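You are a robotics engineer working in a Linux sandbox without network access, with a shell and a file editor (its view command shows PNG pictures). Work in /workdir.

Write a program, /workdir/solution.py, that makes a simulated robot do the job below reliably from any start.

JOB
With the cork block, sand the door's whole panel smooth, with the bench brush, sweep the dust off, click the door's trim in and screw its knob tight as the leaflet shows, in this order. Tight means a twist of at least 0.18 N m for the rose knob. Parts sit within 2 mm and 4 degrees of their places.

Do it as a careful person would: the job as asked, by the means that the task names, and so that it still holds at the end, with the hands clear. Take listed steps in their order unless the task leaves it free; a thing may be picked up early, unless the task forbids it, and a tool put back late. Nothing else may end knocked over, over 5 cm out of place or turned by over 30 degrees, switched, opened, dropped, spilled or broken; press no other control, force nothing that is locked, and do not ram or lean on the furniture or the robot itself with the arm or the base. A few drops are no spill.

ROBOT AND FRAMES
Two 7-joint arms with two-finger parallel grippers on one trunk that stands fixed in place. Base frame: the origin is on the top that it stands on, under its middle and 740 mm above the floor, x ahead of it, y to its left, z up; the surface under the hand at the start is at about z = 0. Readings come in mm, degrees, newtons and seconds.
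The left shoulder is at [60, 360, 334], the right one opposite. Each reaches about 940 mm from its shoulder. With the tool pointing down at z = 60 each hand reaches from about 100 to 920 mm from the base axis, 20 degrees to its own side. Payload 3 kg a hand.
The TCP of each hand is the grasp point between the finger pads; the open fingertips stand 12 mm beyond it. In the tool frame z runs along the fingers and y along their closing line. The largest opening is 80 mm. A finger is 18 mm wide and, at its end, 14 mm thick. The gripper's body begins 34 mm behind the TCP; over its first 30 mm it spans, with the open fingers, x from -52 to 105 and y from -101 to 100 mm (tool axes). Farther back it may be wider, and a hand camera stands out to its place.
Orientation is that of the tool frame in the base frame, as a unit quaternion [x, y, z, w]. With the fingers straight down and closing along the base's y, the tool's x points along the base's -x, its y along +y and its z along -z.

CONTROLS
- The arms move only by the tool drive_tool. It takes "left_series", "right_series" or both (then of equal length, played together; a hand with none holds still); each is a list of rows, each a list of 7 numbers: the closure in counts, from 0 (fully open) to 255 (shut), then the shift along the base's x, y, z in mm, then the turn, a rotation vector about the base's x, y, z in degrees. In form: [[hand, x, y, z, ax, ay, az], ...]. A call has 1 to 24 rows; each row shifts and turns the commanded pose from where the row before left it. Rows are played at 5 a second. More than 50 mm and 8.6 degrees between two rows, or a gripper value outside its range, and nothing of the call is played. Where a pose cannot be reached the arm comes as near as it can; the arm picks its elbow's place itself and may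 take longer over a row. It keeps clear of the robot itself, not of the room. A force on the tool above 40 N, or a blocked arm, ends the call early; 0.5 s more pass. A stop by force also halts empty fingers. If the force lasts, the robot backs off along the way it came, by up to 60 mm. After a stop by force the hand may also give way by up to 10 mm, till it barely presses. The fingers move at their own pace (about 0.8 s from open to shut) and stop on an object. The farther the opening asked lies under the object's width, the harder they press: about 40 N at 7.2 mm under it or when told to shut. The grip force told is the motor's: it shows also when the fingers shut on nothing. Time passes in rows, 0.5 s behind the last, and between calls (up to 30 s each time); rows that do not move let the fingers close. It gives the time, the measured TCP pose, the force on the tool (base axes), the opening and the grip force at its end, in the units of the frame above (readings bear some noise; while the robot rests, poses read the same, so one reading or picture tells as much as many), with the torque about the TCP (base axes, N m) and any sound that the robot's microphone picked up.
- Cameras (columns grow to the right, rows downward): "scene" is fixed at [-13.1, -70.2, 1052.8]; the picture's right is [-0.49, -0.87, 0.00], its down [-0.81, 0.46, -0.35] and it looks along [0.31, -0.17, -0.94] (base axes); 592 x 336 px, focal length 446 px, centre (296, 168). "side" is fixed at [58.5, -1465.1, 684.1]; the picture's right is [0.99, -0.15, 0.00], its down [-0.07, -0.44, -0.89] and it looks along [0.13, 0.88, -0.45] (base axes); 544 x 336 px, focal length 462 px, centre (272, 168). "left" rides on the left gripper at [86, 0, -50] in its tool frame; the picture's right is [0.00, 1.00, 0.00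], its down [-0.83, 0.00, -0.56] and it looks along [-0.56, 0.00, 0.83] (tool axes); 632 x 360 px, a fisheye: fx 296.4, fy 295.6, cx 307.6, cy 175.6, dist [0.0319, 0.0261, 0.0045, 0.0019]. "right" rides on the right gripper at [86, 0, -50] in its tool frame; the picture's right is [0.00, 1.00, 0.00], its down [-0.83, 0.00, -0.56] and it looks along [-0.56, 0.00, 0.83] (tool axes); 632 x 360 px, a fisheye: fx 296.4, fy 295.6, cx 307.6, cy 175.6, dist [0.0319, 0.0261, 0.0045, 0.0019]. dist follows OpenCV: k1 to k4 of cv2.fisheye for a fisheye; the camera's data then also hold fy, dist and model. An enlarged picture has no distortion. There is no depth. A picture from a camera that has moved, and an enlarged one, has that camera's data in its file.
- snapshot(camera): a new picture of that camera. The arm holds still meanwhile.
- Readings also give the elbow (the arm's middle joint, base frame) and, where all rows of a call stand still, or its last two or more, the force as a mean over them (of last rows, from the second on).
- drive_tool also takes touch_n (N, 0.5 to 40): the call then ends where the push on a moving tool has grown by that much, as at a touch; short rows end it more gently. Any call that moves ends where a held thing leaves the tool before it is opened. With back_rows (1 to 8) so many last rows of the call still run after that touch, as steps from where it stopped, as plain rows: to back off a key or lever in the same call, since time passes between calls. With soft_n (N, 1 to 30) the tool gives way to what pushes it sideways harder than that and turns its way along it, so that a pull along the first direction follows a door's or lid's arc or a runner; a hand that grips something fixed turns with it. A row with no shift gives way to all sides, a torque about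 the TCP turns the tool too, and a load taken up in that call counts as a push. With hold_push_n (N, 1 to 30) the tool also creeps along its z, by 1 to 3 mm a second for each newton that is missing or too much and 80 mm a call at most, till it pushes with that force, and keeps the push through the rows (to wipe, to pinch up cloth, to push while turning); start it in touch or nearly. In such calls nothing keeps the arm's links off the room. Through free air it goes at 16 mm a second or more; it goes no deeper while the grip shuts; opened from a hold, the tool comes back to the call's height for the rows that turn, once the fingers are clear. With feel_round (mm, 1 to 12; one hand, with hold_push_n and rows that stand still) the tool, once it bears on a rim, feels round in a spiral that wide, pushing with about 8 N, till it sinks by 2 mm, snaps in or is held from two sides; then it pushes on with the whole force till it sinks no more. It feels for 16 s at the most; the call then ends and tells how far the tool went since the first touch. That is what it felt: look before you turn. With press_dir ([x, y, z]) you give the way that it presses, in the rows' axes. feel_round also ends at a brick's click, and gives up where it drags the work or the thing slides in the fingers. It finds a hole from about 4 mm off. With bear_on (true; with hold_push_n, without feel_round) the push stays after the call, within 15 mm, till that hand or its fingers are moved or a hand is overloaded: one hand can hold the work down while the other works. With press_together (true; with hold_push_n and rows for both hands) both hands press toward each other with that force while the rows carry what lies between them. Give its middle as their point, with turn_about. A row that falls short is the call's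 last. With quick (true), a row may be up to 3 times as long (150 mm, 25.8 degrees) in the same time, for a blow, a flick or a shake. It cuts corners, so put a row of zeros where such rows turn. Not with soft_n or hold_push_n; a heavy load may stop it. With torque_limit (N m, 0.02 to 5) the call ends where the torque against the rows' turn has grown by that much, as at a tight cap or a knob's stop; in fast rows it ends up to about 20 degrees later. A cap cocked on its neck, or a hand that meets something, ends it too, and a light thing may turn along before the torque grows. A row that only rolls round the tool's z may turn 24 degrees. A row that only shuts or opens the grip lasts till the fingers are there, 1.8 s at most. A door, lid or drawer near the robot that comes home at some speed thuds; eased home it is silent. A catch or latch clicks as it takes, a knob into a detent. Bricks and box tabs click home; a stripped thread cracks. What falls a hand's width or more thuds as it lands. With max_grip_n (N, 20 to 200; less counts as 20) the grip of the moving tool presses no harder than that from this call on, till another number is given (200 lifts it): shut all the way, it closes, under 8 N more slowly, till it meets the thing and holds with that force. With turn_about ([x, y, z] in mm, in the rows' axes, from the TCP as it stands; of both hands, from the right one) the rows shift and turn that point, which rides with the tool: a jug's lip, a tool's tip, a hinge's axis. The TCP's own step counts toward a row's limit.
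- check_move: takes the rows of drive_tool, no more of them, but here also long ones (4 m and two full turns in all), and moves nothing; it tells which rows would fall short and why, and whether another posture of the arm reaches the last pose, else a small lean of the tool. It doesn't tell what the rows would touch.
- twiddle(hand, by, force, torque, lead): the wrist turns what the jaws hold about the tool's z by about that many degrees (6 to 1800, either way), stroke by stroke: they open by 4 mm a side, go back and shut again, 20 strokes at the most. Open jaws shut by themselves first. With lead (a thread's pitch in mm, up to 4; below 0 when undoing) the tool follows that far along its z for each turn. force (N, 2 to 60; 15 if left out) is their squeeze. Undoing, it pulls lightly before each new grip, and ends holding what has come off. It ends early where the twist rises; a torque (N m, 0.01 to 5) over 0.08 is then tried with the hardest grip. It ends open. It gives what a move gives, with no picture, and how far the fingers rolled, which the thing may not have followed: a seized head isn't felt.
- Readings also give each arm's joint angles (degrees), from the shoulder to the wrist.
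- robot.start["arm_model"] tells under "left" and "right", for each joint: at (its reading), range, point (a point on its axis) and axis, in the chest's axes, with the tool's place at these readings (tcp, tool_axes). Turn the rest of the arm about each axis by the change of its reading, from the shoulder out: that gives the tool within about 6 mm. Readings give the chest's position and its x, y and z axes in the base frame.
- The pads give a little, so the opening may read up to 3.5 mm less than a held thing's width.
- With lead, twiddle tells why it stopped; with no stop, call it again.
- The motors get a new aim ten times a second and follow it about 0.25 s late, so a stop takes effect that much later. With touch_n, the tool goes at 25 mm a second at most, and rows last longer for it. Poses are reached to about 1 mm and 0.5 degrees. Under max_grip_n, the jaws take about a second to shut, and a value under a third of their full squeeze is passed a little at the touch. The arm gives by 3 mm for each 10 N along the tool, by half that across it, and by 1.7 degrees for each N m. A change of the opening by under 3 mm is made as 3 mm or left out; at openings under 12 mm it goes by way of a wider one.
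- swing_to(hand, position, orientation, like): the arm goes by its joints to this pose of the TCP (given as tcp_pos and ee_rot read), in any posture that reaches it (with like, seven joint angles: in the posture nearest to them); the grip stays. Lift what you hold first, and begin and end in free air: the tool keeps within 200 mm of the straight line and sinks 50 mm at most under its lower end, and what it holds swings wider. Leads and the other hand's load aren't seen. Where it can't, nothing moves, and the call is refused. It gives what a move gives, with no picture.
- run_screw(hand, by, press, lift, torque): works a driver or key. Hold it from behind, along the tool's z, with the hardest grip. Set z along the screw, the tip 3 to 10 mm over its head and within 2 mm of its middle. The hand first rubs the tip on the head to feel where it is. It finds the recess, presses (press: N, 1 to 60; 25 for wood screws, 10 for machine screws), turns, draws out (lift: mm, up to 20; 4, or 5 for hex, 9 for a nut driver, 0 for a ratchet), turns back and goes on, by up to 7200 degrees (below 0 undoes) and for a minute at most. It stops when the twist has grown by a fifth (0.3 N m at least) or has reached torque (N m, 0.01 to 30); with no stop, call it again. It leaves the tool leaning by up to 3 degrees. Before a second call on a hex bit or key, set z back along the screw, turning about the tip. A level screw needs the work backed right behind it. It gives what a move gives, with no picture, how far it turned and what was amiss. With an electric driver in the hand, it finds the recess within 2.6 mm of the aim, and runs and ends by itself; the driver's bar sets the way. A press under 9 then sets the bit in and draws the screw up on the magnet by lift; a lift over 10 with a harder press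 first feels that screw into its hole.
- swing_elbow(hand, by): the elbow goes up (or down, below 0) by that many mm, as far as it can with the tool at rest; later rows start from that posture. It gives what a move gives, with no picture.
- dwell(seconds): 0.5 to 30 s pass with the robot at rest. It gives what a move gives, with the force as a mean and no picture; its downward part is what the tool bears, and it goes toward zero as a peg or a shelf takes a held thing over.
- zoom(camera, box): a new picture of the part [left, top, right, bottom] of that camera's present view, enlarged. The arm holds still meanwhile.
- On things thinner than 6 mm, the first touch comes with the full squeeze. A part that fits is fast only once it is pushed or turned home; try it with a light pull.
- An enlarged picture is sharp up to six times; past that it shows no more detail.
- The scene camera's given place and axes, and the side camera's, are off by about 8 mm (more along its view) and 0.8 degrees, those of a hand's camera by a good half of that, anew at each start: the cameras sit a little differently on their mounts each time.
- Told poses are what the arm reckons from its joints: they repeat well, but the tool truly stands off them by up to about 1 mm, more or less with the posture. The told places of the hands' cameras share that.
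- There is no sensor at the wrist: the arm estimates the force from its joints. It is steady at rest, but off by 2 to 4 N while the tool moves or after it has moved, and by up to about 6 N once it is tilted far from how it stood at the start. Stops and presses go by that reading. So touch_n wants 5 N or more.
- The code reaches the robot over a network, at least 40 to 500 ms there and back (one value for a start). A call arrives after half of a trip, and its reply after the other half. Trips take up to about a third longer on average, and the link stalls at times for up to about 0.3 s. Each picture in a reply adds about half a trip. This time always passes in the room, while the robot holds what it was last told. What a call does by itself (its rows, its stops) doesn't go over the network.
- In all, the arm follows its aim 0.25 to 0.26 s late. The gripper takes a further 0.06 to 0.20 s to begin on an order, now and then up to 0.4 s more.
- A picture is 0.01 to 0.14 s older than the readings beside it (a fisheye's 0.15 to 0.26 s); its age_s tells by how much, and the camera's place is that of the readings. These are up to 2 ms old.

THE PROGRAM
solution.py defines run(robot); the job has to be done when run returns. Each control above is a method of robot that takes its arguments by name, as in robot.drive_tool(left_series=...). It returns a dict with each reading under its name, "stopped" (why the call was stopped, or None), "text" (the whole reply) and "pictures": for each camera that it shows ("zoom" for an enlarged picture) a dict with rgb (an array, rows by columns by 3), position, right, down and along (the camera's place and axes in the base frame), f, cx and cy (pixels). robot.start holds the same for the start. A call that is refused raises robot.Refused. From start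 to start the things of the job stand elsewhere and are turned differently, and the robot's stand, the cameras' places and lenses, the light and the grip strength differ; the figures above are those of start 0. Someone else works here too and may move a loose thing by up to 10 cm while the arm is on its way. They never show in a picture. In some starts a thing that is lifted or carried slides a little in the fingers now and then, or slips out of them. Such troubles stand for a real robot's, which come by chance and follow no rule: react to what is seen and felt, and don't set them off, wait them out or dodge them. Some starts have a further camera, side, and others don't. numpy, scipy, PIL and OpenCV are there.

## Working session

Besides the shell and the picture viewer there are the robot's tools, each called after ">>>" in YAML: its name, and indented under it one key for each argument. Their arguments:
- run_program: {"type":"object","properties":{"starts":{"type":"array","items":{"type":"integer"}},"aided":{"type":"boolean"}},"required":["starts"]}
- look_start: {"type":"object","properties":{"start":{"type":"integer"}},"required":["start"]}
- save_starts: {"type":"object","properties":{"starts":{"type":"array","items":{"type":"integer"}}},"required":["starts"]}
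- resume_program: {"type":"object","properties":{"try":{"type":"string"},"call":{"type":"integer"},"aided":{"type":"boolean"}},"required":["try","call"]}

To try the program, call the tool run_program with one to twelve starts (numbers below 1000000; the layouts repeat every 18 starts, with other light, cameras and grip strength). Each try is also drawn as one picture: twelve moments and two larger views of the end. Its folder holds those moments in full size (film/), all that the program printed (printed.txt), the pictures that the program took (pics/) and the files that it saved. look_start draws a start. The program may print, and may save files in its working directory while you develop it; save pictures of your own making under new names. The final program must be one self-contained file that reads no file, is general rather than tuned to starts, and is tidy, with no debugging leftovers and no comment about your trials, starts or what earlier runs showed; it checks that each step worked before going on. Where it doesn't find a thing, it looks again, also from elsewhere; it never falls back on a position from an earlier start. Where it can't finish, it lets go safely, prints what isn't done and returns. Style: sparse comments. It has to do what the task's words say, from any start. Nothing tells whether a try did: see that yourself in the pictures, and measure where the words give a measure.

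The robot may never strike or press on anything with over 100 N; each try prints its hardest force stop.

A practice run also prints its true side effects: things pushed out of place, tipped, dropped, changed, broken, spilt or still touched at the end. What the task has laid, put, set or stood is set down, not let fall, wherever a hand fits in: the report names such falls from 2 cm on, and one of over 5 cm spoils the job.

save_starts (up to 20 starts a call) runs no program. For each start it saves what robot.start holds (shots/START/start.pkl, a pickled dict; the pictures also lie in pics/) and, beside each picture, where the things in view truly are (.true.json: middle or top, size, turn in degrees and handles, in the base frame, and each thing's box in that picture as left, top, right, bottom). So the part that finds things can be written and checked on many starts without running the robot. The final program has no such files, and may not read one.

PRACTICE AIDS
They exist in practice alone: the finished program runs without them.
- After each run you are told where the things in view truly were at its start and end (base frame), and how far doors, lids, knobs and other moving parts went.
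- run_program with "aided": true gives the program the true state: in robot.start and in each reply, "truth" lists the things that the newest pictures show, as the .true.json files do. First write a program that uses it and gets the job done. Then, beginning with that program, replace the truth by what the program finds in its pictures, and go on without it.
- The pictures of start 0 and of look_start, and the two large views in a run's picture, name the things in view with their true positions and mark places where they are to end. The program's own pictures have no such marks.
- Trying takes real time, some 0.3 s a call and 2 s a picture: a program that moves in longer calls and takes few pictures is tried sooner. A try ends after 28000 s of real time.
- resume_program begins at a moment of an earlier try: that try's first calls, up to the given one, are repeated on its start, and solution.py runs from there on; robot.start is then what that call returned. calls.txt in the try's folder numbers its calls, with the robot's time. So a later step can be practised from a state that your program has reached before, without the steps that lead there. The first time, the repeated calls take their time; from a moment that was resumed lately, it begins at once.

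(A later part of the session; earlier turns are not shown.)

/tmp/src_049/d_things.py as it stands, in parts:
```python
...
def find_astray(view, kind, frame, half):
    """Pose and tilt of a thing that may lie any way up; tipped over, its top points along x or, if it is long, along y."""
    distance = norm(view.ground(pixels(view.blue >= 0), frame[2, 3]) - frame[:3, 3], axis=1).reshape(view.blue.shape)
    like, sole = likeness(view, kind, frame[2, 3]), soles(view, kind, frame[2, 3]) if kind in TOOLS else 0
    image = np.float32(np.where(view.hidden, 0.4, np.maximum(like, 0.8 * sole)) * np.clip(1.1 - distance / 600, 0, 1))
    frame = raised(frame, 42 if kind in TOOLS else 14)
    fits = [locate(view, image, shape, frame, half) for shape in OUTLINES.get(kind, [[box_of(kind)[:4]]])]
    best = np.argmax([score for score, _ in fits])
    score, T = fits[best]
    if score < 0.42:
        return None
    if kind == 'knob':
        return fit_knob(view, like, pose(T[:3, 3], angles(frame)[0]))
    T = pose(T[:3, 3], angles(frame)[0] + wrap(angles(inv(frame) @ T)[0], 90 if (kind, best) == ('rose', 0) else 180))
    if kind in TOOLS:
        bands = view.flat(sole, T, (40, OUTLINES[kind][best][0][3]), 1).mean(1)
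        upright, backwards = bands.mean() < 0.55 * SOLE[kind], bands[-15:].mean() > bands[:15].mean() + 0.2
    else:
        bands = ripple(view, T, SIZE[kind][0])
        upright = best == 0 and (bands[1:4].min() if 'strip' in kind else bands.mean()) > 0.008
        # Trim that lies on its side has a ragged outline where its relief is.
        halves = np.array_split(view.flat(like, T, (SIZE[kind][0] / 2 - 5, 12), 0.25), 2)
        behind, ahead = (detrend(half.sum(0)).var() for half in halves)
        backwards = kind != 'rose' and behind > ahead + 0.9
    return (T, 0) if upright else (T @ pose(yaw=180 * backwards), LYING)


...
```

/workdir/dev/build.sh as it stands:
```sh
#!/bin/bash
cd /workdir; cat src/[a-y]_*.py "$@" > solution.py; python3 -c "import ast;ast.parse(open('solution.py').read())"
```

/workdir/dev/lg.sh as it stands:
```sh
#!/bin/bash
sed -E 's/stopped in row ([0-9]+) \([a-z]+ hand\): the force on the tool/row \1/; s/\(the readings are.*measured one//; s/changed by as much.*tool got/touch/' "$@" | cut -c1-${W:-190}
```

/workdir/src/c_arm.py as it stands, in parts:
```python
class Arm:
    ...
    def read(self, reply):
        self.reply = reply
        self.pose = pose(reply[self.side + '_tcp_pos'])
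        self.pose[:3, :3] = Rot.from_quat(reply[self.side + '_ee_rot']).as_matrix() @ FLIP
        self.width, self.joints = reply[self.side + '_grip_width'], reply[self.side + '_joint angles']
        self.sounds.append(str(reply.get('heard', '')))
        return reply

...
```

```bash
cd /workdir; cut -c1-220 runs/051_start2/log.txt | head -150
```

```text
== call 688 t1280 retrieve plate
     score 0.92 [ 369. -549.]
     score 0.65 [ 370. -541.]
     score 0.96 [ 369. -554.]
     score 0.70 [ 371. -546.]
  seek plate [ 369.5 -553.8   -0. ] 168 tilt 90
     truth ([369.0, -554.0, 6.0], 78.0, 180)
  picked up [ 0.  0. 18.] [-90.  20.] dz -0.2 r t1305 p[ 369.7 -554.    42.2] a[78.1 20.1  0. ] F[ 0  1 -1] w65.5 q[-11  15 -23 155 -73  13 -39]
  lowered -0.0 r t1313 p[ 359.9 -283.6   47.6] a[ 0.1 19.7  0. ] F[2 0 0] w65.5 q[ 10  10   3 158   7  31   6]
     score 0.93 [ 359. -283.]
     score 0.65 [ 350. -283.]
     score 0.96 [ 359. -283.]
     score 0.69 [ 351. -283.]
  seek plate [ 359.2 -282.9   30. ] -90 tilt 90
     truth ([359.0, -283.0, 36.0], 0.0, 180)
  picked up [ 0.  0. 18.] [180.  20.] dz -0.5 r t1339 p[ 359.4 -283.3   72.3] a[90.5 20.   0.4] F[ 0 -1  1] w27.0 q[ 12   2   5 164 -46  27 -31]
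  lowered 0.2 r t1350 p[ 361.3 -283.    47.6] a[-89.9  20.    0. ] F[ 1 -2  0] w27.0 q[  9   9   7 162  80  18  28]
     score 0.93 [ 361. -282.]
     score 0.66 [ 369. -282.]
     score 0.95 [ 361. -282.]
     score 0.68 [ 353. -282.]
  seek plate [ 361.2 -281.9   30. ] -90 tilt 90
     truth []
  picked up [ 0.  0. 18.] [180.  20.] dz -0.9 r t1381 p[ 360.8 -282.    72.6] a[90.  20.3  0.3] F[1 1 0] w27.0 q[ 19   3  -2 164 -45  28 -30]
  lowered 0.3 r t1391 p[ 360.7 -284.4   47.3] a[-90.2  20.   -0.3] F[0 0 0] w27.0 q[ 15   8   2 162  80  19  28]
     score 0.93 [ 360. -283.]
     score 0.65 [ 351. -283.]
     score 0.95 [ 360. -284.]
     score 0.69 [ 352. -284.]
  seek plate [ 360.2 -283.9   30. ] -90 tilt 90
     truth []
  picked up [ 0.  0. 17.] [180.  10.] dz 0.5 r t1421 p[ 360.7 -283.9   72. ] a[90.2 10.  -0.1] F[ 0 -1  0] w27.0 q[ 24   2 -12 168 -37  16 -43]
  lowered 0.3 r t1432 p[ 361.  -284.    47.7] a[-89.7   9.9   0.2] F[0 1 0] w27.0 q[ 29   9  -5 163  72  10  42]
     score 0.92 [ 360. -284.]
     score 0.65 [ 369. -284.]
     score 0.95 [ 361. -284.]
     score 0.69 [ 352. -284.]
  seek plate [ 361.2 -283.9   30. ] -90 tilt 90
     truth ([361.0, -284.0, 36.0], -180.0, 180)
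  picked up [ 0.  0. 17.] [180.  10.] dz 0.0 r t1461 p[ 360.8 -283.8   71.9] a[89.9  9.7  0.2] F[-1  0  0] w27.0 q[ 40   2 -28 168 -34  16 -45]
  lowered -0.1 r t1472 p[ 361.1 -283.6   46.8] a[-90.1   9.9  -0.2] F[ 0 -1  0] w27.0 q[ 38  10 -14 163  74  12  41]
    swing r t1482 p[ 402.1 -284.1  390.4] a[-0.3 33.9  0.1] F[1 0 0] w43.9 q[ 20 -15 -10 124   4 104  11]
     score 0.93 [ 361. -283.]
     score 0.65 [ 369. -283.]
     score 0.96 [ 361. -283.]
     score 0.69 [ 353. -283.]
  seek plate [ 361.2 -282.9   30. ] -90 tilt 90
     truth ([361.0, -283.0, 36.0], 0.0, 180)
  picked up [ 0.  0. 18.] [180.  20.] dz -0.8 r t1502 p[ 361.6 -282.4   72.4] a[90.1 20.2  0.2] F[1 1 1] w27.0 q[ 23   3  -6 164 -45  27 -31]
  lowered 0.0 r t1513 p[ 359.7 -284.6   47.1] a[-89.9  20.   -0.2] F[ 0 -1  0] w27.0 q[ 18   8  -2 162  80  20  28]
     score 0.93 [ 359. -284.]
     score 0.65 [ 367. -283.]
     score 0.96 [ 359. -283.]
     score 0.69 [ 351. -283.]
  seek plate [ 359.2 -282.9   30. ] -90 tilt 90
     truth ([359.0, -284.0, 36.0], -180.0, 180)
  picked up [ 0.  0. 18.] [180.  20.] dz 0.5 r t1542 p[ 358.8 -282.9   72.7] a[90.3 19.9  0.2] F[0 1 0] w27.0 q[ 26   2  -9 164 -45  27 -31]
  lowered 0.1 r t1553 p[ 361.8 -282.9   48.5] a[-90.   20.2  -0.2] F[ 2  0 -1] w27.0 q[ 22   8  -5 162  80  20  28]
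     score 0.93 [ 361. -281.]
     score 0.66 [ 370. -281.]
     score 0.95 [ 362. -281.]
     score 0.69 [ 353. -281.]
  seek plate [ 362.2 -280.9   30. ] 90 tilt 90
     truth ([361.0, -282.0, 36.0], 0.0, 180)
  picked up [24.  0. 16.] [0. 0.] dz 0.3 r t1582 p[ 362.1 -257.4   70.4] a[90.   0.2 -0.3] F[ 1  0 -2] w27.1 q[ 49   3 -27 170   8   8 -77]
    swing l t1593 p[415.6 222.2 359.9] a[-34.3  20.2   0.2] F[ 0 -1  0] w58.0 q[ 13 -18   9 131  -2  86 -12]
  lowered 1.0 l t1620 p[ 362.3 -257.7   47. ] a[-90.2  -0.2   0.2] F[2 0 1] w10.7 q[ 42  50  25  92 -28  44 -10]
    swing r t1635 p[ 430.2 -265.7  359.6] a[27.  19.8 -0.1] F[-1  1  2] w51.1 q[  7 -18   8 131  -2  86 -12]
     score 0.52 [ 363. -279.]
     score 0.90 [ 364. -280.]
     score 0.46 [ 363. -280.]
     score 0.95 [ 363. -279.]
  seek plate [ 363.2 -278.9   30. ] -90 tilt 90
     truth ([363.0, -280.0, 44.0], -30.0, 90)
  picked up [ 0.  0. 18.] [180.  28.] dz -0.2 r t1662 p[ 363.7 -279.    73.4] a[90.  27.8 -0.2] F[0 2 1] w10.7 q[  9   5  13 160 -49  37 -23]
  lowered 0.4 r t1673 p[ 361.5 -284.3   48.5] a[-89.6  28.    0.1] F[0 0 0] w10.7 q[  0   9  11 162  81  26  21]
     score 0.52 [ 362. -282.]
     score 0.91 [ 361. -282.]
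     score 0.47 [ 361. -283.]
     score 0.94 [ 361. -285.]
  seek plate [ 361.2 -284.9   30. ] 90 tilt 90
     truth ([361.0, -283.0, 44.0], -98.0, 90)
  picked up [24.  0. 16.] [0. 0.] dz -0.0 r t1701 p[ 360.8 -261.    70.5] a[89.8 -0.2 -0.1] F[ 1  1 -2] w10.7 q[ 28   2  -9 170   4   8 -75]
   heard thud t1705
   STOP stopped in row 14 (right hand): the held thing left the tool; the commanded pose is now the measured one r t1705 p[ 407.9 -147.8  260.2] a[51.3  0.4 -0.5] F[ 1 -1 -1] w0.0 q[ 27 -19   4 150   1  49 -21]
TROUBLE Failed('the plate slipped out of the fingers') r t1705 p[ 407.9 -147.8  260.2] a[51.3  0.4 -0.5] F[ 1 -1 -1] w0.0 q[ 27 -19   4 150   1  49 -21]
== call 901 t1706 retrieve plate
     score 0.83 [463. -69.]
     score 0.57 [456. -69.]
     score 0.92 [468. -62.]
     score 0.65 [477. -63.]
  seek plate [468.4 -62.2  -0. ] -94 tilt 90
     truth ([468.0, -62.0, 6.0], 176.0, 180)
  dragged [468. -62.  -0.] [379. -56.  -0.] r t1735 p[374.5 -56.   62.8] a[-4.  19.7  0. ] F[-1  1 -3] w0.0 q[ 28  19  12 138  16  38  30]
     score 0.87 [381. -56.]
     score 0.62 [390. -57.]
     score 0.89 [381. -55.]
     score 0.64 [390. -56.]
  seek plate [380.7 -54.9  -0. ] -94 tilt 90
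     truth ([380.0, -55.0, 6.0], 176.0, 180)
  picked up [ 0.  0. 18.] [180.  28.] dz -0.5 r t1760 p[381.  -55.   41.9] a[85.9 27.9 -0.3] F[0 0 1] w27.0 q[ 35  27  13 130 -30  51 -14]
  lowered -0.2 r t1771 p[ 360.8 -283.3   47.6] a[-89.8  28.1  -0. ] F[ 0 -1  0] w27.0 q[  9   9   2 162  82  28  21]
     score 0.92 [ 360. -283.]
     score 0.65 [ 369. -283.]
     score 0.96 [ 361. -283.]
     score 0.69 [ 352. -283.]
  seek plate [ 361.2 -282.9   30. ] 90 tilt 90
     truth ([360.0, -283.0, 36.0], 1.0, 180)
  picked up [24.  0. 16.] [0. 0.] dz -0.3 r t1801 p[ 361.7 -259.9   70.2] a[90.  -0.2  0.4] F[-1  0 -1] w27.1 q[ 34   2 -14 170   7   8 -77]
    swing l t1812 p[416.4 221.9 359.6] a[-34.4  20.    0.1] F[ 1  0 -1] w57.8 q[ 13 -18   9 131  -2  86 -13]
   heard thud t1833
   STOP stopped in row 13 (left hand): the held thing left the tool; the commanded pose is now the measured one l t1833 p[ 363.4 -250.2  255. ] a[-87.4   0.2  -0.2] F[0 0 0] w0.0 q[ 36  32  33  91 -19  63 -13]
TROUBLE Failed('the plate slipped out of the fingers') l t1833 p[ 363.4 -250.2  255. ] a[-87.4   0.2  -0.2] F[0 0 0] w0.0 q[ 36  32  33  91 -19  63 -13]
== call 963 t1835 retrieve plate
    swing r t1845 p[ 419.  -229.3  359.6] a[32.9 20.2  0.1] F[-1 -1  1] w51.1 q[ 14 -18   7 131  -2  86 -12]
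     score 0.87 [ 327. -343.]
     score 0.62 [ 325. -335.]
     score 0.94 [ 328. -344.]
     score 0.68 [ 324. -336.]
  seek plate [ 327.8 -343.8   30. ] 21 tilt 0
     truth ([327.0, -344.0, 36.0], -69.0, 0)
  picked up [ 0.  0. 18.] [ 0. 20.] dz -0.5 r t1870 p[ 327.2 -344.    72.7] a[21.  20.  -0.3] F[ 0  0 -1] w27.0 q[  6   0  -1 166 -10  33  -6]
  lowered 0.2 r t1877 p[ 360.5 -283.8   47.6] a[89.9 19.9 -0.4] F[ 0 -1  2] w27.0 q[ 11   9   3 162 -55  24 -22]
     score 0.93 [ 360. -284.]
     score 0.65 [ 351. -284.]
     score 0.95 [ 360. -284.]
     score 0.69 [ 352. -284.]
  seek plate [ 360.2 -283.9   30. ] 90 tilt 0
     truth ([360.0, -284.0, 36.0], 0.0, 0)
== call 994 t1891 <lambda>
```

```bash
cd /workdir; python3 - <<'E'
p='src/d_things.py'; s=open(p).read()
s=s.replace("backwards = kind != 'rose' and behind > ahead + 0.9","backwards = ('strip' in kind or (kind, best) == ('plate', 1)) and behind > ahead + 0.9")
open(p,'w').write(s)
E
cp -r src /tmp/src_052; dev/build.sh dev/tail.py
```

```text
(no output)
```

>>> run_program:
  starts: [37,38,39,40,41,42,43,44,45]

```text
start 37: the program ran to its end; ended at 940 s after 458 calls; force stops 2, the hardest at 40 N; side effects: none; picture: runs/052_start37/film.png
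truly, at the start (base frame, mm): cork block middle [337.0, -560.0, 20.0], turned 4.0 degrees; rough door paint middle [335.0, -284.0, 31.0], turned -90.0 degrees; bench brush middle [310.0, -656.0, 25.0], turned -3.0 degrees; door dust middle [335.0, -284.0, 31.0], turned -90.0 degrees; leaf backplate middle [487.0, -629.0, 6.0], turned -90.0 degrees; corner rose middle [293.0, 111.0, 10.0], turned -114.0 degrees; corner rose middle [346.0, 38.0, 10.0], turned -109.0 degrees; corner rose middle [523.0, 116.0, 10.0], turned -129.0 degrees; corner rose middle [409.0, 86.0, 10.0], turned -64.0 degrees; long beading strip middle [352.0, -74.0, 8.0], turned -5.0 degrees; long beading strip middle [414.0, -20.0, 8.0], turned -2.0 degrees; short beading strip middle [209.0, 19.0, 8.0], turned -81.0 degrees; short beading strip middle [175.0, 81.0, 8.0], turned -63.0 degrees; rose knob middle [464.0, -559.0, 33.0], turned -66.0 degrees; knob holder middle [464.0, -559.0, 13.0], turned -66.0 degrees; door leaflet middle [581.0, -269.0, 133.0], turned -90.0 degrees
truly, at the end (base frame, mm): cork block middle [338.0, -561.0, 20.0], turned 3.0 degrees; rough door paint middle [335.0, -284.0, 31.0], turned -90.0 degrees; bench brush middle [310.0, -656.0, 25.0], turned -3.0 degrees; door dust middle [335.0, -284.0, 31.0], turned -90.0 degrees; leaf backplate middle [335.0, -447.0, 30.0], turned -90.0 degrees; corner rose middle [409.0, -396.0, 35.0], turned -90.0 degrees; corner rose middle [261.0, -172.0, 35.0], turned -90.0 degrees; corner rose middle [409.0, -172.0, 35.0], turned -90.0 degrees; corner rose middle [261.0, -396.0, 35.0], turned -90.0 degrees; long beading strip middle [409.0, -284.0, 33.0], turned -90.0 degrees; long beading strip middle [261.0, -284.0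, 33.0], turned -90.0 degrees; short beading strip middle [335.0, -172.0, 33.0], turned -90.0 degrees; short beading strip middle [335.0, -396.0, 33.0], turned -90.0 degrees; rose knob middle [335.0, -447.0, 43.0], turned -86.0 degrees; foam roller middle [385.0, 570.0, 50.0], turned 0.0 degrees; ribbed sleeve middle [395.0, 670.0, 48.0], turned 0.0 degrees
Trouble: stopped in row 2 (left hand): the force on the tool passed its limit at 40 N (the readings are from after the stop); the commanded pose is now the measured one
The job is done.

start 38: the program ran to its end; ended at 945 s after 488 calls; force stops 1, the hardest at 40 N; side effects: none; picture: runs/052_start38/film.png
truly, at the start (base frame, mm): cork block middle [289.0, -582.0, 20.0], turned 18.0 degrees; rough door paint middle [335.0, -284.0, 31.0], turned -90.0 degrees; bench brush middle [304.0, -669.0, 25.0], turned -5.0 degrees; door dust middle [335.0, -284.0, 31.0], turned -90.0 degrees; leaf backplate middle [421.0, -576.0, 6.0], turned -103.0 degrees; corner rose middle [293.0, 89.0, 10.0], turned -112.0 degrees; corner rose middle [378.0, 44.0, 10.0], turned -105.0 degrees; corner rose middle [521.0, 82.0, 10.0], turned -129.0 degrees; corner rose middle [441.0, 45.0, 10.0], turned -61.0 degrees; long beading strip middle [319.0, -77.0, 8.0], turned -4.0 degrees; long beading strip middle [395.0, -7.0, 8.0], turned -2.0 degrees; short beading strip middle [162.0, 25.0, 8.0], turned -102.0 degrees; short beading strip middle [202.0, -37.0, 8.0], turned -95.0 degrees; rose knob middle [505.0, -575.0, 33.0], turned -87.0 degrees; door leaflet middle [592.0, -255.0, 133.0], turned -93.0 degrees; knob holder middle [505.0, -575.0, 13.0], turned -87.0 degrees
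truly, at the end (base frame, mm): cork block middle [290.0, -583.0, 20.0], turned 18.0 degrees; rough door paint middle [335.0, -284.0, 31.0], turned -90.0 degrees; bench brush middle [305.0, -669.0, 25.0], turned -6.0 degrees; door dust middle [335.0, -284.0, 31.0], turned -90.0 degrees; leaf backplate middle [335.0, -447.0, 30.0], turned -90.0 degrees; corner rose middle [261.0, -396.0, 35.0], turned -90.0 degrees; corner rose middle [261.0, -172.0, 35.0], turned -90.0 degrees; corner rose middle [409.0, -396.0, 35.0], turned -90.0 degrees; corner rose middle [409.0, -172.0, 35.0], turned -90.0 degrees; long beading strip middle [409.0, -284.0, 33.0], turned -90.0 degrees; long beading strip middle [261.0, -284.0, 33.0], turned -90.0 degrees; short beading strip middle [335.0, -172.0, 33.0], turned -90.0 degrees; short beading strip middle [335.0, -396.0, 33.0], turned -90.0 degrees; rose knob middle [335.0, -447.0, 43.0], turned -116.0 degrees; knob holder middle [505.0, -575.0, 13.0], turned -87.0 degrees; roller frame middle [325.0, 400.0, 74.0], turned -90.0 degrees
Trouble: the fingers did not close on the rose
The job is done.

start 39: the program ran to its end; ended at 942 s after 475 calls; force stops 2, the hardest at 40 N; side effects: none; picture: runs/052_start39/film.png
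truly, at the start (base frame, mm): cork block middle [208.0, -550.0, 20.0], turned -24.0 degrees; rough door paint middle [335.0, -284.0, 31.0], turned -90.0 degrees; bench brush middle [245.0, -667.0, 25.0], turned 16.0 degrees; door dust middle [335.0, -284.0, 31.0], turned -90.0 degrees; leaf backplate middle [365.0, -677.0, 6.0], turned -83.0 degrees; corner rose middle [391.0, 91.0, 10.0], turned -95.0 degrees; corner rose middle [383.0, 40.0, 10.0], turned -104.0 degrees; corner rose middle [527.0, -6.0, 10.0], turned -82.0 degrees; corner rose middle [439.0, 38.0, 10.0], turned -60.0 degrees; long beading strip middle [325.0, -73.0, 8.0], turned 2.0 degrees; long beading strip middle [377.0, -12.0, 8.0], turned -3.0 degrees; short beading strip middle [210.0, -5.0, 8.0], turned -112.0 degrees; short beading strip middle [294.0, 79.0, 8.0], turned -56.0 degrees; rose knob middle [514.0, -568.0, 33.0], turned -92.0 degrees; knob holder middle [514.0, -568.0, 13.0], turned -92.0 degrees; door leaflet middle [575.0, -255.0, 133.0], turned -87.0 degrees
truly, at the end (base frame, mm): cork block middle [209.0, -552.0, 20.0], turned -22.0 degrees; rough door paint middle [335.0, -284.0, 31.0], turned -90.0 degrees; bench brush middle [246.0, -667.0, 25.0], turned 16.0 degrees; door dust middle [335.0, -284.0, 31.0], turned -90.0 degrees; leaf backplate middle [335.0, -447.0, 30.0], turned -90.0 degrees; corner rose middle [261.0, -172.0, 35.0], turned -90.0 degrees; corner rose middle [409.0, -396.0, 35.0], turned -90.0 degrees; corner rose middle [409.0, -172.0, 35.0], turned -90.0 degrees; corner rose middle [261.0, -396.0, 35.0], turned -90.0 degrees; long beading strip middle [409.0, -284.0, 33.0], turned -90.0 degrees; long beading strip middle [261.0, -284.0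, 33.0], turned -90.0 degrees; short beading strip middle [335.0, -172.0, 33.0], turned -90.0 degrees; short beading strip middle [335.0, -396.0, 33.0], turned -90.0 degrees; rose knob middle [335.0, -447.0, 43.0], turned -115.0 degrees; foam roller middle [385.0, 570.0, 50.0], turned 0.0 degrees; knob holder middle [514.0, -568.0, 13.0], turned -92.0 degrees
The job is done.

start 40: the program ran to its end; ended at 1134 s after 565 calls; force stops 1, the hardest at 40 N; side effects: none; picture: runs/052_start40/film.png
truly, at the start (base frame, mm): cork block middle [178.0, -587.0, 20.0], turned 28.0 degrees; rough door paint middle [335.0, -284.0, 31.0], turned -90.0 degrees; bench brush middle [225.0, -677.0, 25.0], turned -6.0 degrees; door dust middle [335.0, -284.0, 31.0], turned -90.0 degrees; leaf backplate middle [534.0, -641.0, 6.0], turned -66.0 degrees; corner rose middle [369.0, 99.0, 10.0], turned -81.0 degrees; corner rose middle [503.0, 38.0, 10.0], turned -58.0 degrees; corner rose middle [489.0, 100.0, 10.0], turned -61.0 degrees; corner rose middle [427.0, -45.0, 10.0], turned -67.0 degrees; long beading strip middle [264.0, -78.0, 8.0], turned -3.0 degrees; long beading strip middle [292.0, -15.0, 8.0], turned 8.0 degrees; short beading strip middle [264.0, 36.0, 8.0], turned -88.0 degrees; short beading strip middle [239.0, 98.0, 8.0], turned -66.0 degrees; rose knob middle [569.0, -544.0, 33.0], turned -129.0 degrees; door leaflet middle [602.0, -209.0, 133.0], turned -90.0 degrees; knob holder middle [569.0, -544.0, 13.0], turned -129.0 degrees
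truly, at the end (base frame, mm): cork block middle [177.0, -590.0, 20.0], turned 26.0 degrees; rough door paint middle [335.0, -284.0, 31.0], turned -90.0 degrees; bench brush middle [226.0, -678.0, 25.0], turned -6.0 degrees; door dust middle [335.0, -284.0, 31.0], turned -90.0 degrees; leaf backplate middle [335.0, -447.0, 30.0], turned -90.0 degrees; corner rose middle [261.0, -172.0, 35.0], turned -90.0 degrees; corner rose middle [409.0, -396.0, 35.0], turned -90.0 degrees; corner rose middle [409.0, -172.0, 35.0], turned -90.0 degrees; corner rose middle [261.0, -396.0, 35.0], turned 180.0 degrees; long beading strip middle [409.0, -284.0, 33.0], turned -90.0 degrees; long beading strip middle [261.0, -284.0, 33.0], turned -90.0 degrees; short beading strip middle [335.0, -172.0, 33.0], turned -90.0 degrees; short beading strip middle [335.0, -396.0, 33.0], turned -90.0 degrees; rose knob middle [335.0, -447.0, 43.0], turned -155.0 degrees; foam roller middle [385.0, 570.0, 50.0], turned 0.0 degrees; ribbed sleeve middle [395.0, 670.0, 48.0], turned 0.0 degrees
Trouble: the cork block slipped out of the fingers
Trouble: the cork block slipped out of the fingers
The job is done.

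start 41: the program ran to its end; ended at 984 s after 515 calls; force stops 1, the hardest at 40 N; side effects: none; picture: runs/052_start41/film.png
truly, at the start (base frame, mm): cork block middle [189.0, -558.0, 20.0], turned -6.0 degrees; rough door paint middle [335.0, -284.0, 31.0], turned -90.0 degrees; bench brush middle [192.0, -659.0, 25.0], turned -9.0 degrees; door dust middle [335.0, -284.0, 31.0], turned -90.0 degrees; leaf backplate middle [360.0, -608.0, 6.0], turned -80.0 degrees; corner rose middle [374.0, 106.0, 10.0], turned -70.0 degrees; corner rose middle [379.0, 51.0, 10.0], turned -84.0 degrees; corner rose middle [581.0, 73.0, 10.0], turned -65.0 degrees; corner rose middle [434.0, 41.0, 10.0], turned -115.0 degrees; long beading strip middle [297.0, -55.0, 8.0], turned 1.0 degrees; long beading strip middle [282.0, -14.0, 8.0], turned 2.0 degrees; short beading strip middle [166.0, 28.0, 8.0], turned -95.0 degrees; short beading strip middle [243.0, 92.0, 8.0], turned -98.0 degrees; rose knob middle [460.0, -581.0, 33.0], turned -88.0 degrees; door leaflet middle [580.0, -227.0, 133.0], turned -92.0 degrees; knob holder middle [460.0, -581.0, 13.0], turned -88.0 degrees
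truly, at the end (base frame, mm): cork block middle [190.0, -560.0, 20.0], turned -5.0 degrees; rough door paint middle [335.0, -284.0, 31.0], turned -90.0 degrees; bench brush middle [193.0, -660.0, 25.0], turned -9.0 degrees; door dust middle [335.0, -284.0, 31.0], turned -90.0 degrees; leaf backplate middle [335.0, -447.0, 30.0], turned -90.0 degrees; corner rose middle [261.0, -172.0, 35.0], turned -90.0 degrees; corner rose middle [409.0, -396.0, 35.0], turned -90.0 degrees; corner rose middle [409.0, -172.0, 35.0], turned -91.0 degrees; corner rose middle [261.0, -396.0, 35.0], turned -90.0 degrees; long beading strip middle [409.0, -284.0, 33.0], turned -90.0 degrees; long beading strip middle [261.0, -284.0, 33.0], turned -90.0 degrees; short beading strip middle [335.0, -172.0, 33.0], turned -90.0 degrees; short beading strip middle [335.0, -396.0, 33.0], turned -90.0 degrees; rose knob middle [335.0, -447.0, 43.0], turned -110.0 degrees; foam roller middle [385.0, 570.0, 50.0], turned 0.0 degrees; knob holder middle [460.0, -581.0, 13.0], turned -88.0 degrees
Trouble: the plate did not go home
The job is done.

start 42: the program ran to its end; ended at 997 s after 490 calls; force stops 1, the hardest at 40 N; side effects: none; picture: runs/052_start42/film.png
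truly, at the start (base frame, mm): cork block middle [280.0, -562.0, 20.0], turned 10.0 degrees; rough door paint middle [335.0, -284.0, 31.0], turned -90.0 degrees; bench brush middle [295.0, -648.0, 25.0], turned -12.0 degrees; door dust middle [335.0, -284.0, 31.0], turned -90.0 degrees; leaf backplate middle [426.0, -660.0, 6.0], turned -106.0 degrees; corner rose middle [307.0, 33.0, 10.0], turned -95.0 degrees; corner rose middle [378.0, 69.0, 10.0], turned -128.0 degrees; corner rose middle [521.0, 125.0, 10.0], turned -56.0 degrees; corner rose middle [503.0, 43.0, 10.0], turned -95.0 degrees; long beading strip middle [335.0, -81.0, 8.0], turned 1.0 degrees; long beading strip middle [364.0, -32.0, 8.0], turned 4.0 degrees; short beading strip middle [184.0, 53.0, 8.0], turned -103.0 degrees; short beading strip middle [188.0, 99.0, 8.0], turned -92.0 degrees; rose knob middle [510.0, -580.0, 33.0], turned -70.0 degrees; door leaflet middle [597.0, -238.0, 133.0], turned -91.0 degrees; thumb nut middle [365.0, 165.0, 7.0], turned 0.0 degrees
truly, at the end (base frame, mm): cork block middle [281.0, -564.0, 20.0], turned 9.0 degrees; rough door paint middle [335.0, -284.0, 31.0], turned -90.0 degrees; bench brush middle [295.0, -649.0, 25.0], turned -12.0 degrees; door dust middle [335.0, -284.0, 31.0], turned -90.0 degrees; leaf backplate middle [335.0, -447.0, 30.0], turned -90.0 degrees; corner rose middle [261.0, -396.0, 35.0], turned -90.0 degrees; corner rose middle [261.0, -172.0, 35.0], turned -90.0 degrees; corner rose middle [409.0, -396.0, 35.0], turned -90.0 degrees; corner rose middle [409.0, -172.0, 35.0], turned -90.0 degrees; long beading strip middle [409.0, -284.0, 33.0], turned -90.0 degrees; long beading strip middle [261.0, -284.0, 33.0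], turned -90.0 degrees; short beading strip middle [335.0, -172.0, 33.0], turned -90.0 degrees; short beading strip middle [335.0, -396.0, 33.0], turned -90.0 degrees; rose knob middle [335.0, -447.0, 43.0], turned -89.0 degrees; foam roller middle [385.0, 570.0, 50.0], turned 0.0 degrees; knob holder middle [510.0, -580.0, 13.0], turned -70.0 degrees
Trouble: the fingers did not close on the long strip
The job is done.

start 43: the program ran to its end; ended at 1280 s after 563 calls; force stops 1, the hardest at 40 N; side effects: none; picture: runs/052_start43/film.png
truly, at the start (base frame, mm): cork block middle [281.0, -568.0, 20.0], turned -10.0 degrees; rough door paint middle [335.0, -284.0, 31.0], turned -90.0 degrees; bench brush middle [194.0, -677.0, 25.0], turned -8.0 degrees; door dust middle [335.0, -284.0, 31.0], turned -90.0 degrees; leaf backplate middle [525.0, -637.0, 6.0], turned -82.0 degrees; corner rose middle [377.0, 98.0, 10.0], turned -82.0 degrees; corner rose middle [474.0, -30.0, 10.0], turned -83.0 degrees; corner rose middle [464.0, 134.0, 10.0], turned -121.0 degrees; corner rose middle [434.0, 60.0, 10.0], turned -77.0 degrees; long beading strip middle [364.0, -80.0, 8.0], turned -1.0 degrees; long beading strip middle [319.0, -39.0, 8.0], turned 4.0 degrees; short beading strip middle [277.0, 23.0, 8.0], turned -88.0 degrees; short beading strip middle [186.0, 79.0, 8.0], turned -110.0 degrees; rose knob middle [500.0, -549.0, 33.0], turned -60.0 degrees; door leaflet middle [610.0, -268.0, 133.0], turned -90.0 degrees; knob holder middle [500.0, -549.0, 13.0], turned -60.0 degrees
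truly, at the end (base frame, mm): cork block middle [281.0, -569.0, 20.0], turned -9.0 degrees; rough door paint middle [335.0, -284.0, 31.0], turned -90.0 degrees; bench brush middle [195.0, -679.0, 25.0], turned -8.0 degrees; door dust middle [335.0, -284.0, 31.0], turned -90.0 degrees; leaf backplate middle [335.0, -447.0, 30.0], turned -90.0 degrees; corner rose middle [409.0, -172.0, 35.0], turned -90.0 degrees; corner rose middle [409.0, -396.0, 35.0], turned -90.0 degrees; corner rose middle [261.0, -172.0, 35.0], turned -90.0 degrees; corner rose middle [261.0, -396.0, 35.0], turned -90.0 degrees; long beading strip middle [409.0, -284.0, 33.0], turned -90.0 degrees; long beading strip middle [261.0, -284.0, 33.0], turned -90.0 degrees; short beading strip middle [335.0, -396.0, 33.0], turned -90.0 degrees; short beading strip middle [335.0, -172.0, 33.0], turned -90.0 degrees; rose knob middle [335.0, -447.0, 43.0], turned -82.0 degrees; foam roller middle [385.0, 570.0, 50.0], turned 0.0 degrees; knob holder middle [500.0, -549.0, 13.0], turned -60.0 degrees
Trouble: the brush slipped out of the fingers
Trouble: the long strip slipped out of the fingers
The job is done.

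start 44: the program ran to its end; ended at 1015 s after 486 calls; force stops 1, the hardest at 40 N; side effects: none; picture: runs/052_start44/film.png
truly, at the start (base frame, mm): cork block middle [399.0, -558.0, 20.0], turned -2.0 degrees; rough door paint middle [335.0, -284.0, 31.0], turned -90.0 degrees; bench brush middle [298.0, -690.0, 25.0], turned 1.0 degrees; door dust middle [335.0, -284.0, 31.0], turned -90.0 degrees; leaf backplate middle [375.0, -636.0, 6.0], turned -91.0 degrees; corner rose middle [329.0, 65.0, 10.0], turned -93.0 degrees; corner rose middle [380.0, 41.0, 10.0], turned -107.0 degrees; corner rose middle [490.0, 133.0, 10.0], turned -132.0 degrees; corner rose middle [526.0, 34.0, 10.0], turned -61.0 degrees; long beading strip middle [317.0, -71.0, 8.0], turned 8.0 degrees; long beading strip middle [363.0, -6.0, 8.0], turned -3.0 degrees; short beading strip middle [179.0, 16.0, 8.0], turned -112.0 degrees; short beading strip middle [242.0, 94.0, 8.0], turned -89.0 degrees; rose knob middle [529.0, -581.0, 33.0], turned -117.0 degrees; door leaflet middle [570.0, -275.0, 133.0], turned -91.0 degrees; knob holder middle [529.0, -581.0, 13.0], turned -117.0 degrees
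truly, at the end (base frame, mm): cork block middle [399.0, -559.0, 20.0], turned -1.0 degrees; rough door paint middle [335.0, -284.0, 31.0], turned -90.0 degrees; bench brush middle [230.0, -646.0, 25.0], turned -3.0 degrees; door dust middle [335.0, -284.0, 31.0], turned -90.0 degrees; leaf backplate middle [335.0, -447.0, 30.0], turned -90.0 degrees; corner rose middle [409.0, -396.0, 35.0], turned -90.0 degrees; corner rose middle [409.0, -172.0, 35.0], turned -90.0 degrees; corner rose middle [261.0, -172.0, 35.0], turned -90.0 degrees; corner rose middle [261.0, -396.0, 35.0], turned -90.0 degrees; long beading strip middle [409.0, -284.0, 33.0], turned -90.0 degrees; long beading strip middle [261.0, -284.0, 33.0], turned -90.0 degrees; short beading strip middle [335.0, -172.0, 33.0], turned -90.0 degrees; short beading strip middle [335.0, -396.0, 33.0], turned -90.0 degrees; rose knob middle [335.0, -447.0, 43.0], turned -146.0 degrees; foam roller middle [385.0, 570.0, 50.0], turned 0.0 degrees; ribbed sleeve middle [395.0, 670.0, 48.0], turned 0.0 degrees
Trouble: the fingers did not close on the brush
The job is done.

start 45: the program ran to its end; ended at 890 s after 467 calls; force stops 2, the hardest at 40 N; side effects: none; picture: runs/052_start45/film.png
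truly, at the start (base frame, mm): cork block middle [309.0, -590.0, 20.0], turned 17.0 degrees; rough door paint middle [335.0, -284.0, 31.0], turned -90.0 degrees; bench brush middle [161.0, -609.0, 25.0], turned 29.0 degrees; door dust middle [335.0, -284.0, 31.0], turned -90.0 degrees; leaf backplate middle [561.0, -619.0, 6.0], turned -88.0 degrees; corner rose middle [404.0, 117.0, 10.0], turned -91.0 degrees; corner rose middle [353.0, 88.0, 10.0], turned -122.0 degrees; corner rose middle [532.0, 65.0, 10.0], turned -101.0 degrees; corner rose middle [519.0, 11.0, 10.0], turned -68.0 degrees; long beading strip middle [365.0, -73.0, 8.0], turned -5.0 degrees; long beading strip middle [346.0, -13.0, 8.0], turned 4.0 degrees; short beading strip middle [259.0, 36.0, 8.0], turned -92.0 degrees; short beading strip middle [244.0, 90.0, 8.0], turned -76.0 degrees; rose knob middle [496.0, -539.0, 33.0], turned -76.0 degrees; door leaflet middle [590.0, -245.0, 133.0], turned -96.0 degrees; knob holder middle [496.0, -539.0, 13.0], turned -76.0 degrees
truly, at the end (base frame, mm): cork block middle [309.0, -590.0, 20.0], turned 17.0 degrees; rough door paint middle [335.0, -284.0, 31.0], turned -90.0 degrees; bench brush middle [162.0, -610.0, 25.0], turned 29.0 degrees; door dust middle [335.0, -284.0, 31.0], turned -90.0 degrees; leaf backplate middle [335.0, -447.0, 30.0], turned -90.0 degrees; corner rose middle [261.0, -396.0, 35.0], turned -90.0 degrees; corner rose middle [409.0, -396.0, 35.0], turned -90.0 degrees; corner rose middle [261.0, -172.0, 35.0], turned -90.0 degrees; corner rose middle [409.0, -172.0, 35.0], turned -90.0 degrees; long beading strip middle [409.0, -284.0, 33.0], turned -90.0 degrees; long beading strip middle [261.0, -284.0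, 33.0], turned -90.0 degrees; short beading strip middle [335.0, -172.0, 33.0], turned -90.0 degrees; short beading strip middle [335.0, -396.0, 33.0], turned -90.0 degrees; rose knob middle [335.0, -447.0, 43.0], turned -104.0 degrees; foam roller middle [385.0, 570.0, 50.0], turned 0.0 degrees; rose sleeve middle [285.0, 670.0, 48.0], turned 0.0 degrees
The job is done.
```

```bash
cd /workdir; cat dev/tl.sh; grep -n -B12 -A14 "TROUBLE" runs/052_start37/log.txt | cut -c1-230; echo; grep -n -B12 -A24 "TROUBLE" runs/052_start41/log.txt | cut -c1-230
```

```text
#!/bin/bash
# only the unusual
for d in "$@"; do echo "#### $d"; W=${W:-170} /workdir/dev/lg.sh $d/log.txt | grep -v "torque grew\|fingers rolled\|twist at the wrist\|it sank and bears\|press 9" | grep -E "TROUBLE|STOP|note|seek|panel|tighten|sink False|retrieve|heard [^s]|feel_round" | sed -E 's/ F\[[^]]*\]//; s/ q\[.*//'; grep -E "sink" $d/log.txt | awk '{printf " %s%s", ($2=="True"?"":"F"), $3}'; echo; done
73-plan long strip left cost 5 at [352. -75.  -0.] -5 grip [-15.   0.  18.] [ 0. 10.] 24 to [ 409. -284.] -90
74-  took, close-up shift [-0.6  1.4  0. ] l t542 p[336.7 -72.7  42.5] a[-4.9 10.1  0.1] F[-2  0  0] w13.2 q[ 35  29  20 129  -4  30  52]
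75-    sight part [ 0.17 -0.21  0.42] [-0.4   0.11  0.02] mouth [0.11 0.29 0.11] [ 0.01 -0.01 -0.  ]
76-    settle miss [-0.13  0.21  0.04] [-0.08 -0.27  0.03] z 50.3
77-    sink True 3.4 l t560 p[ 408.9 -268.9   43.9] a[-89.6  10.    0.1] F[-1  0 -1] w13.2 q[ 46  61  24  69 -29  65 -14]
78-    press 10  l t567 p[ 409.9 -278.3   56. ] a[-89.6   9.5   0.3] F[-4  6 10] w0.0 q[ 47  61  24  67 -28  66 -15] 
79-    press 15  l t569 p[ 410.1 -278.3   55.9] a[-89.6   9.5   0.1] F[-6  8 14] w0.0 q[ 47  61  24  67 -28  66 -15] 
80-    press 20  l t570 p[ 410.2 -278.3   55.7] a[-89.6   9.4   0.2] F[-7 12 20] w0.0 q[ 47  61  24  67 -28  66 -15] 
81-    press 25  l t572 p[ 410.2 -278.3   55.5] a[-89.7   9.2   0.1] F[-8 11 25] w0.0 q[ 47  61  24  67 -28  66 -15] 
82-   heard snap t574
83-    press 30  l t574 p[ 409.9 -278.2   54.5] a[-89.6   9.4   0.2] F[-10  16  30] w0.0 q[ 47  61  24  67 -28  66 -15] snap
84-   STOP stopped in row 2 (left hand): the force on the tool passed its limit at 40 N (the readings are from after the stop); the commanded pose is now the measured one l t575 p[ 409.9 -278.7   55. ] a[-89.6   9.6   0. ] F[-2  1
85:TROUBLE Failed('stopped in row 2 (left hand): the force on the tool passed its limit at 40 N (the readings are from after the stop); the commanded pose is now l t575 p[ 409.9 -278.7   55. ] a[-89.6   9.6   0. ] F[-2  1  2] w0.0
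86-== call 289 t578 (('long strip', 74, 0, -90),)
87-== call 289 t578 (('short strip', 0, -112, 0),)
88-   note ['left hand out of reach, approached as far as the arm can: row 11 (row 11: the arm is stretched; short by 12.0 mm and 0.0 degrees)']
89-   SHORT [442.  36. 390.] [ 0. 34.  0.] l t582 p[ 409.2 -277.5  378.1] a[-89.7   9.4   0. ] F[-1  1  1] w10.0 q[ 57  56  22  25 -22 109 -25]
90-    swing l t585 p[441.2  36.1 390.8] a[ 0.1 33.8 -0.1] F[-1 -2  0] w10.0 q[ 26   8   7  99  17 102  32]
91-plan short strip right cost 5 at [174.  81.  -0.] 27 grip [ 0.  0. 19.] [ 0. 20.] 32 to [ 334. -396.] -0
92-    swing l t595 p[339.5 620.  360.5] a[29.9 20.1 -0.1] F[-2 -1  0] w79.6 q[-51 -18   9 131  -2  86 -13]
93-    swing r t598 p[155.6   9.7 359.7] a[88.2 20.2  0. ] F[ 2 -1  0] w80.0 q[ 66 -18  10 131  -1  86 -12]
94-  took, close-up shift [ 2.  -0.8  0. ] r t617 p[176.6  80.2  44. ] a[26.8 20.1  0.1] F[1 0 0] w13.2 q[ 60  24  11 134  16  38  30]
95-    sight part [-0.69  0.1   0.93] [ 0.02  0.53 -0.06] mouth [0.06 0.04 0.11] [-0.11  0.   -0.  ]
96-    settle miss [0.2  0.04 0.16] [-0.02 -0.23 -0.06] z 51.0
97-    sink True 3.0 r t642 p[ 335.4 -396.1   45. ] a[-0.3 19.7 -0.2] F[0 0 3] w13.2 q[ 20   8 -24 164   4  28  -8]
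98-   heard snap t650
99-    press 10  r t650 p[ 330.7 -395.7   55.7] a[-0.4 19.6 -0.1] F[-1  1  7] w0.0 q[ 20   5 -26 165   1  30  -6] snap

105-    settle miss [ 1.02 -0.09 -0.12] [0.29 0.24 0.2 ] z 51.2
106-    sink True 3.1 r t657 p[ 335.5 -172.5   45.1] a[ 0.2 19.3  0.3] F[2 1 2] w13.0 q[ 21  12  10 156  16  30  16]
107-    press 10  r t664 p[ 332.2 -171.2   57. ] a[-0.  19.6 -0.1] F[-1  0 10] w0.0 q[ 21  10  10 156  16  32  17] 
108-   heard snap t666
109-    press 15  r t666 p[ 331.8 -171.4   56.2] a[-0.  19.6 -0.1] F[-2  0 12] w0.0 q[ 21  10  10 156  16  32  17] snap
110-== call 358 t667 (('plate', 0, -163, 0),)
111-plan plate right cost 2 at [ 359. -610.   -0.] 13 grip [ 0.  0. 18.] [ 0. 20.] 46 to [ 335. -447.] 0
112-  took, close-up shift [1.5 1.8 0. ] r t690 p[ 361.  -608.1   42.5] a[10.4 20.3 -0.1] F[2 1 0] w27.0 q[ -4  20 -30 147  -8  30 -36]
113-    sight part [0.09 0.22 0.64] [ 0.04 -0.13  0.  ] mouth [-0.16 -0.02  0.  ] [ 0.01 -0.   -0.  ]
114-    settle miss [0.03 0.06 0.15] [0.09 0.05 0.06] z 50.5
115-    sink True 2.6 r t704 p[ 335.7 -447.6   44.9] a[-0.  20.1 -0.1] F[1 0 1] w27.0 q[  9  10 -23 162  -3  29 -12]
116-    press 12  r t712 p[ 332.  -446.4   53.3] a[ 0.2 20.1  0.3] F[-1  3 12] w0.0 q[  9   7 -24 163  -4  31 -11] 
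117:TROUBLE Failed('the plate did not go home') r t714 p[ 330.7 -447.1   85. ] a[ 0.2 20.1  0.3] F[2 1 1] w0.0 q[  9  -1 -25 164 -10  37  -8]
118-== call 388 t716 retrieve plate
119-  seek plate [ 335.  -446.9   30.1] 0 tilt 0
120-  picked up [ 0.  0. 18.] [-90.  20.] dz -0.0 r t740 p[ 335.7 -446.5   72.9] a[-90.3  19.6   0. ] F[0 1 0] w65.5 q[  6   0 -25 167  45  26  28]
121-  lowered 5.2 r t747 p[ 360.3 -284.4   53. ] a[ 0.  20.2  0.1] F[2 0 2] w65.5 q[ 21   9  -7 158  11  33   3]
122-  seek plate [ 361.2 -284.1   30. ] 90 tilt 0
123-== call 411 t758 (('plate', 0, -163, 0),)
124-plan plate right cost 18 at [ 360. -284.   30.] -89 grip [ 0.  0. 18.] [180.  20.] 46 to [ 335. -447.] -180
125-  took, close-up shift [ 1.5  0.9 -0. ] r t781 p[ 361.5 -283.2   73.4] a[90.9 20.5 -0. ] F[1 1 0] w27.0 q[ 28   2 -11 164 -46  27 -31]
126-    sight part [ 0.02 -0.21  0.53] [0.27 0.08 0.02] mouth [ 0.09  0.04 -0.01] [0.01 0.   0.  ]
127-    settle miss [-0.1  -0.02 -0.35] [-0.23  0.11 -0.41] z 51.1
128-    sink True 2.3 r t792 p[ 336.3 -447.4   45.8] a[-0.2 20.5  0.3] F[1 1 2] w27.0 q[ 14  10 -27 161   0  30 -14]
129-    press 12  r t800 p[ 331.8 -447.5   50.9] a[-0.2 19.7  0.1] F[-4  1 12] w0.0 q[ 14   8 -28 163  -2  29 -12] 
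130-  lies_in True
131-== call 440 t805 set_knob
132-plan knob right cost 1 at [ 460. -580.    8.] 0 grip [ 0.  0. 43.] [-30.  20.] 49 to [ 335. -447.] 0
133-  took, close-up shift [-0.5 -1.3  0. ] r t827 p[ 460.4 -581.3   75.4] a[-30.3  20.3   0. ] F[1 1 0] w29.9 q[  1  24 -29 130  16  50 -10]
134-    settle miss [ 0.21  0.15 -0.29] [ 0.22 -0.   -0.08] z 85.3
135-    sink True 12.0 r t842 p[ 335.4 -447.4   66.3] a[-29.8  20.   -0.1] F[ 0 -1  0] w29.9 q[ 10   4 -27 162  11  34   2]
136-== call 461 t845 screw_knob
137-    swing r t855 p[ 335.3 -446.8  281.1] a[0.3 0.1 0.2] F[1 0 0] w46.1 q[ 106   72 -128  162   49   84  -60]
138-    settle miss [0.2  0.17 0.34] [-0.34 -0.   -0.23] z 61.1
139-   STOP stopped in row 8 (right hand): the torque grew by the amount asked; the commanded pose is now the measured one r t905 p[ 334.9 -447.1   61.3] a[-86.6   0.    0. ] F[1 1 1] w30.2 q[ 89  54 -78 166  92  52  13]
140-   note ['fingers rolled: 60.0', 'strokes: 1']
141-    tighten False r t913 p[ 335.  -446.7   60.9] a[-147.1   -0.1   -0. ] F[1 2 1] w47.2 q[ 85  41 -77 166  86  40  74]
```

View /workdir/runs/052_start43/film.png

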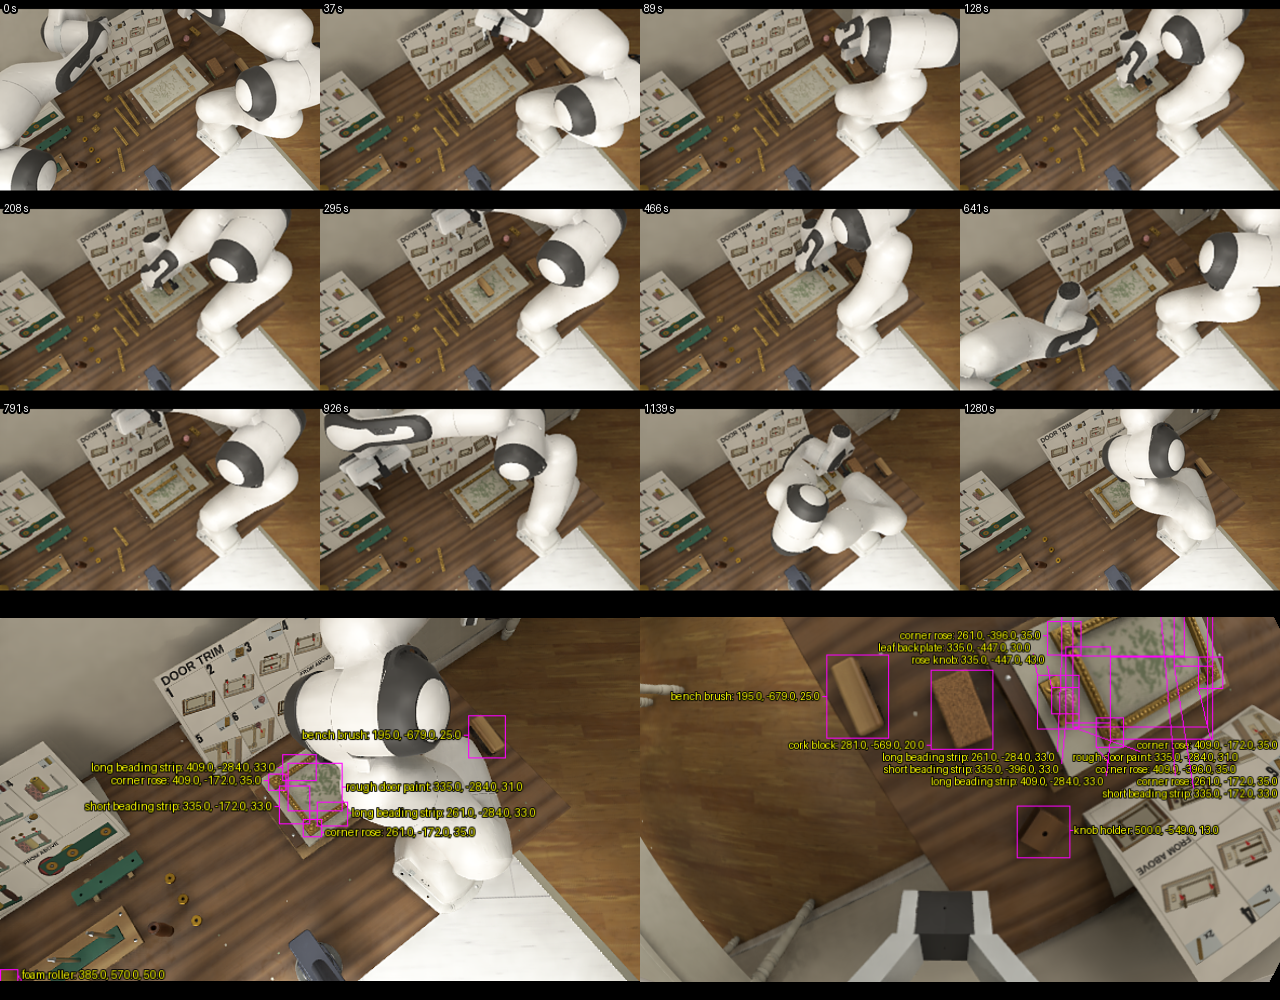

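```bash
cd /workdir; for d in runs/052_*; do echo -n "$d: "; grep -E "panel" $d/log.txt | grep -v call | tr -d '\n'; grep -E "sink" $d/log.txt | awk '{printf " %s%s", ($2=="True"?"":"F"), $3}'; echo; done; grep -h "heard" runs/052_*/log.txt | awk '{print $2}' | sort | uniq -c; dev/build.sh; python3 -m pyflakes solution.py 2>&1 | head; awk '{ if (length($0)>130) print FILENAME": "FNR": "length($0) }' src/*.py; wc solution.py
```

```text
runs/052_start37:   panel [ 0.  20.2]  panel [ 0.3 30. ] 2.9 3.0 2.9 2.6 3.6 3.4 3.0 2.5 2.8 12.0
runs/052_start38:   panel [ 0.  21.5]  panel [ 0. 31.] 3.2 3.5 2.6 2.6 3.2 3.5 2.6 2.6 2.3 12.0
runs/052_start39:   panel [ 0.  19.6]  panel [ 0.1 29.5] 3.1 3.1 3.3 3.1 2.7 2.9 3.0 3.2 2.2 11.6
runs/052_start40:   panel [ 0.  20.4]  panel [ 0.  30.4] 3.2 3.3 2.0 2.5 3.6 3.8 3.5 3.0 2.8 10.4
runs/052_start41:   panel [ 0.  20.2]  panel [ 0.  29.4] 3.0 2.8 3.0 2.6 3.9 3.0 2.4 3.1 2.6 2.3 12.0
runs/052_start42:   panel [ 0.  21.3]  panel [ 0.  31.3] 3.3 2.7 3.3 3.2 3.3 3.2 2.7 2.5 3.1 12.2
runs/052_start43:   panel [ 0. 22.]  panel [ 0.  31.7] 3.3 2.5 3.2 2.7 2.8 3.7 3.2 F0.5 2.7 3.4 12.2
runs/052_start44:   panel [ 0.  20.1]  panel [ 0.  30.2] 3.5 3.1 3.5 2.5 3.8 3.5 3.2 2.8 2.9 12.2
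runs/052_start45:   panel [ 0.  20.5]  panel [ 0.  30.2] 3.5 2.9 2.7 2.6 3.9 3.1 3.0 2.6 2.4 12.3
     72 snap
python3.13: No module named pyflakes
src/b_view.py: 162: 131
src/e_scene.py: 59: 138
src/e_scene.py: 103: 147
src/e_scene.py: 156: 134
src/f_job.py: 197: 138
src/f_job.py: 263: 133
 1352  8390 67606 solution.py
```

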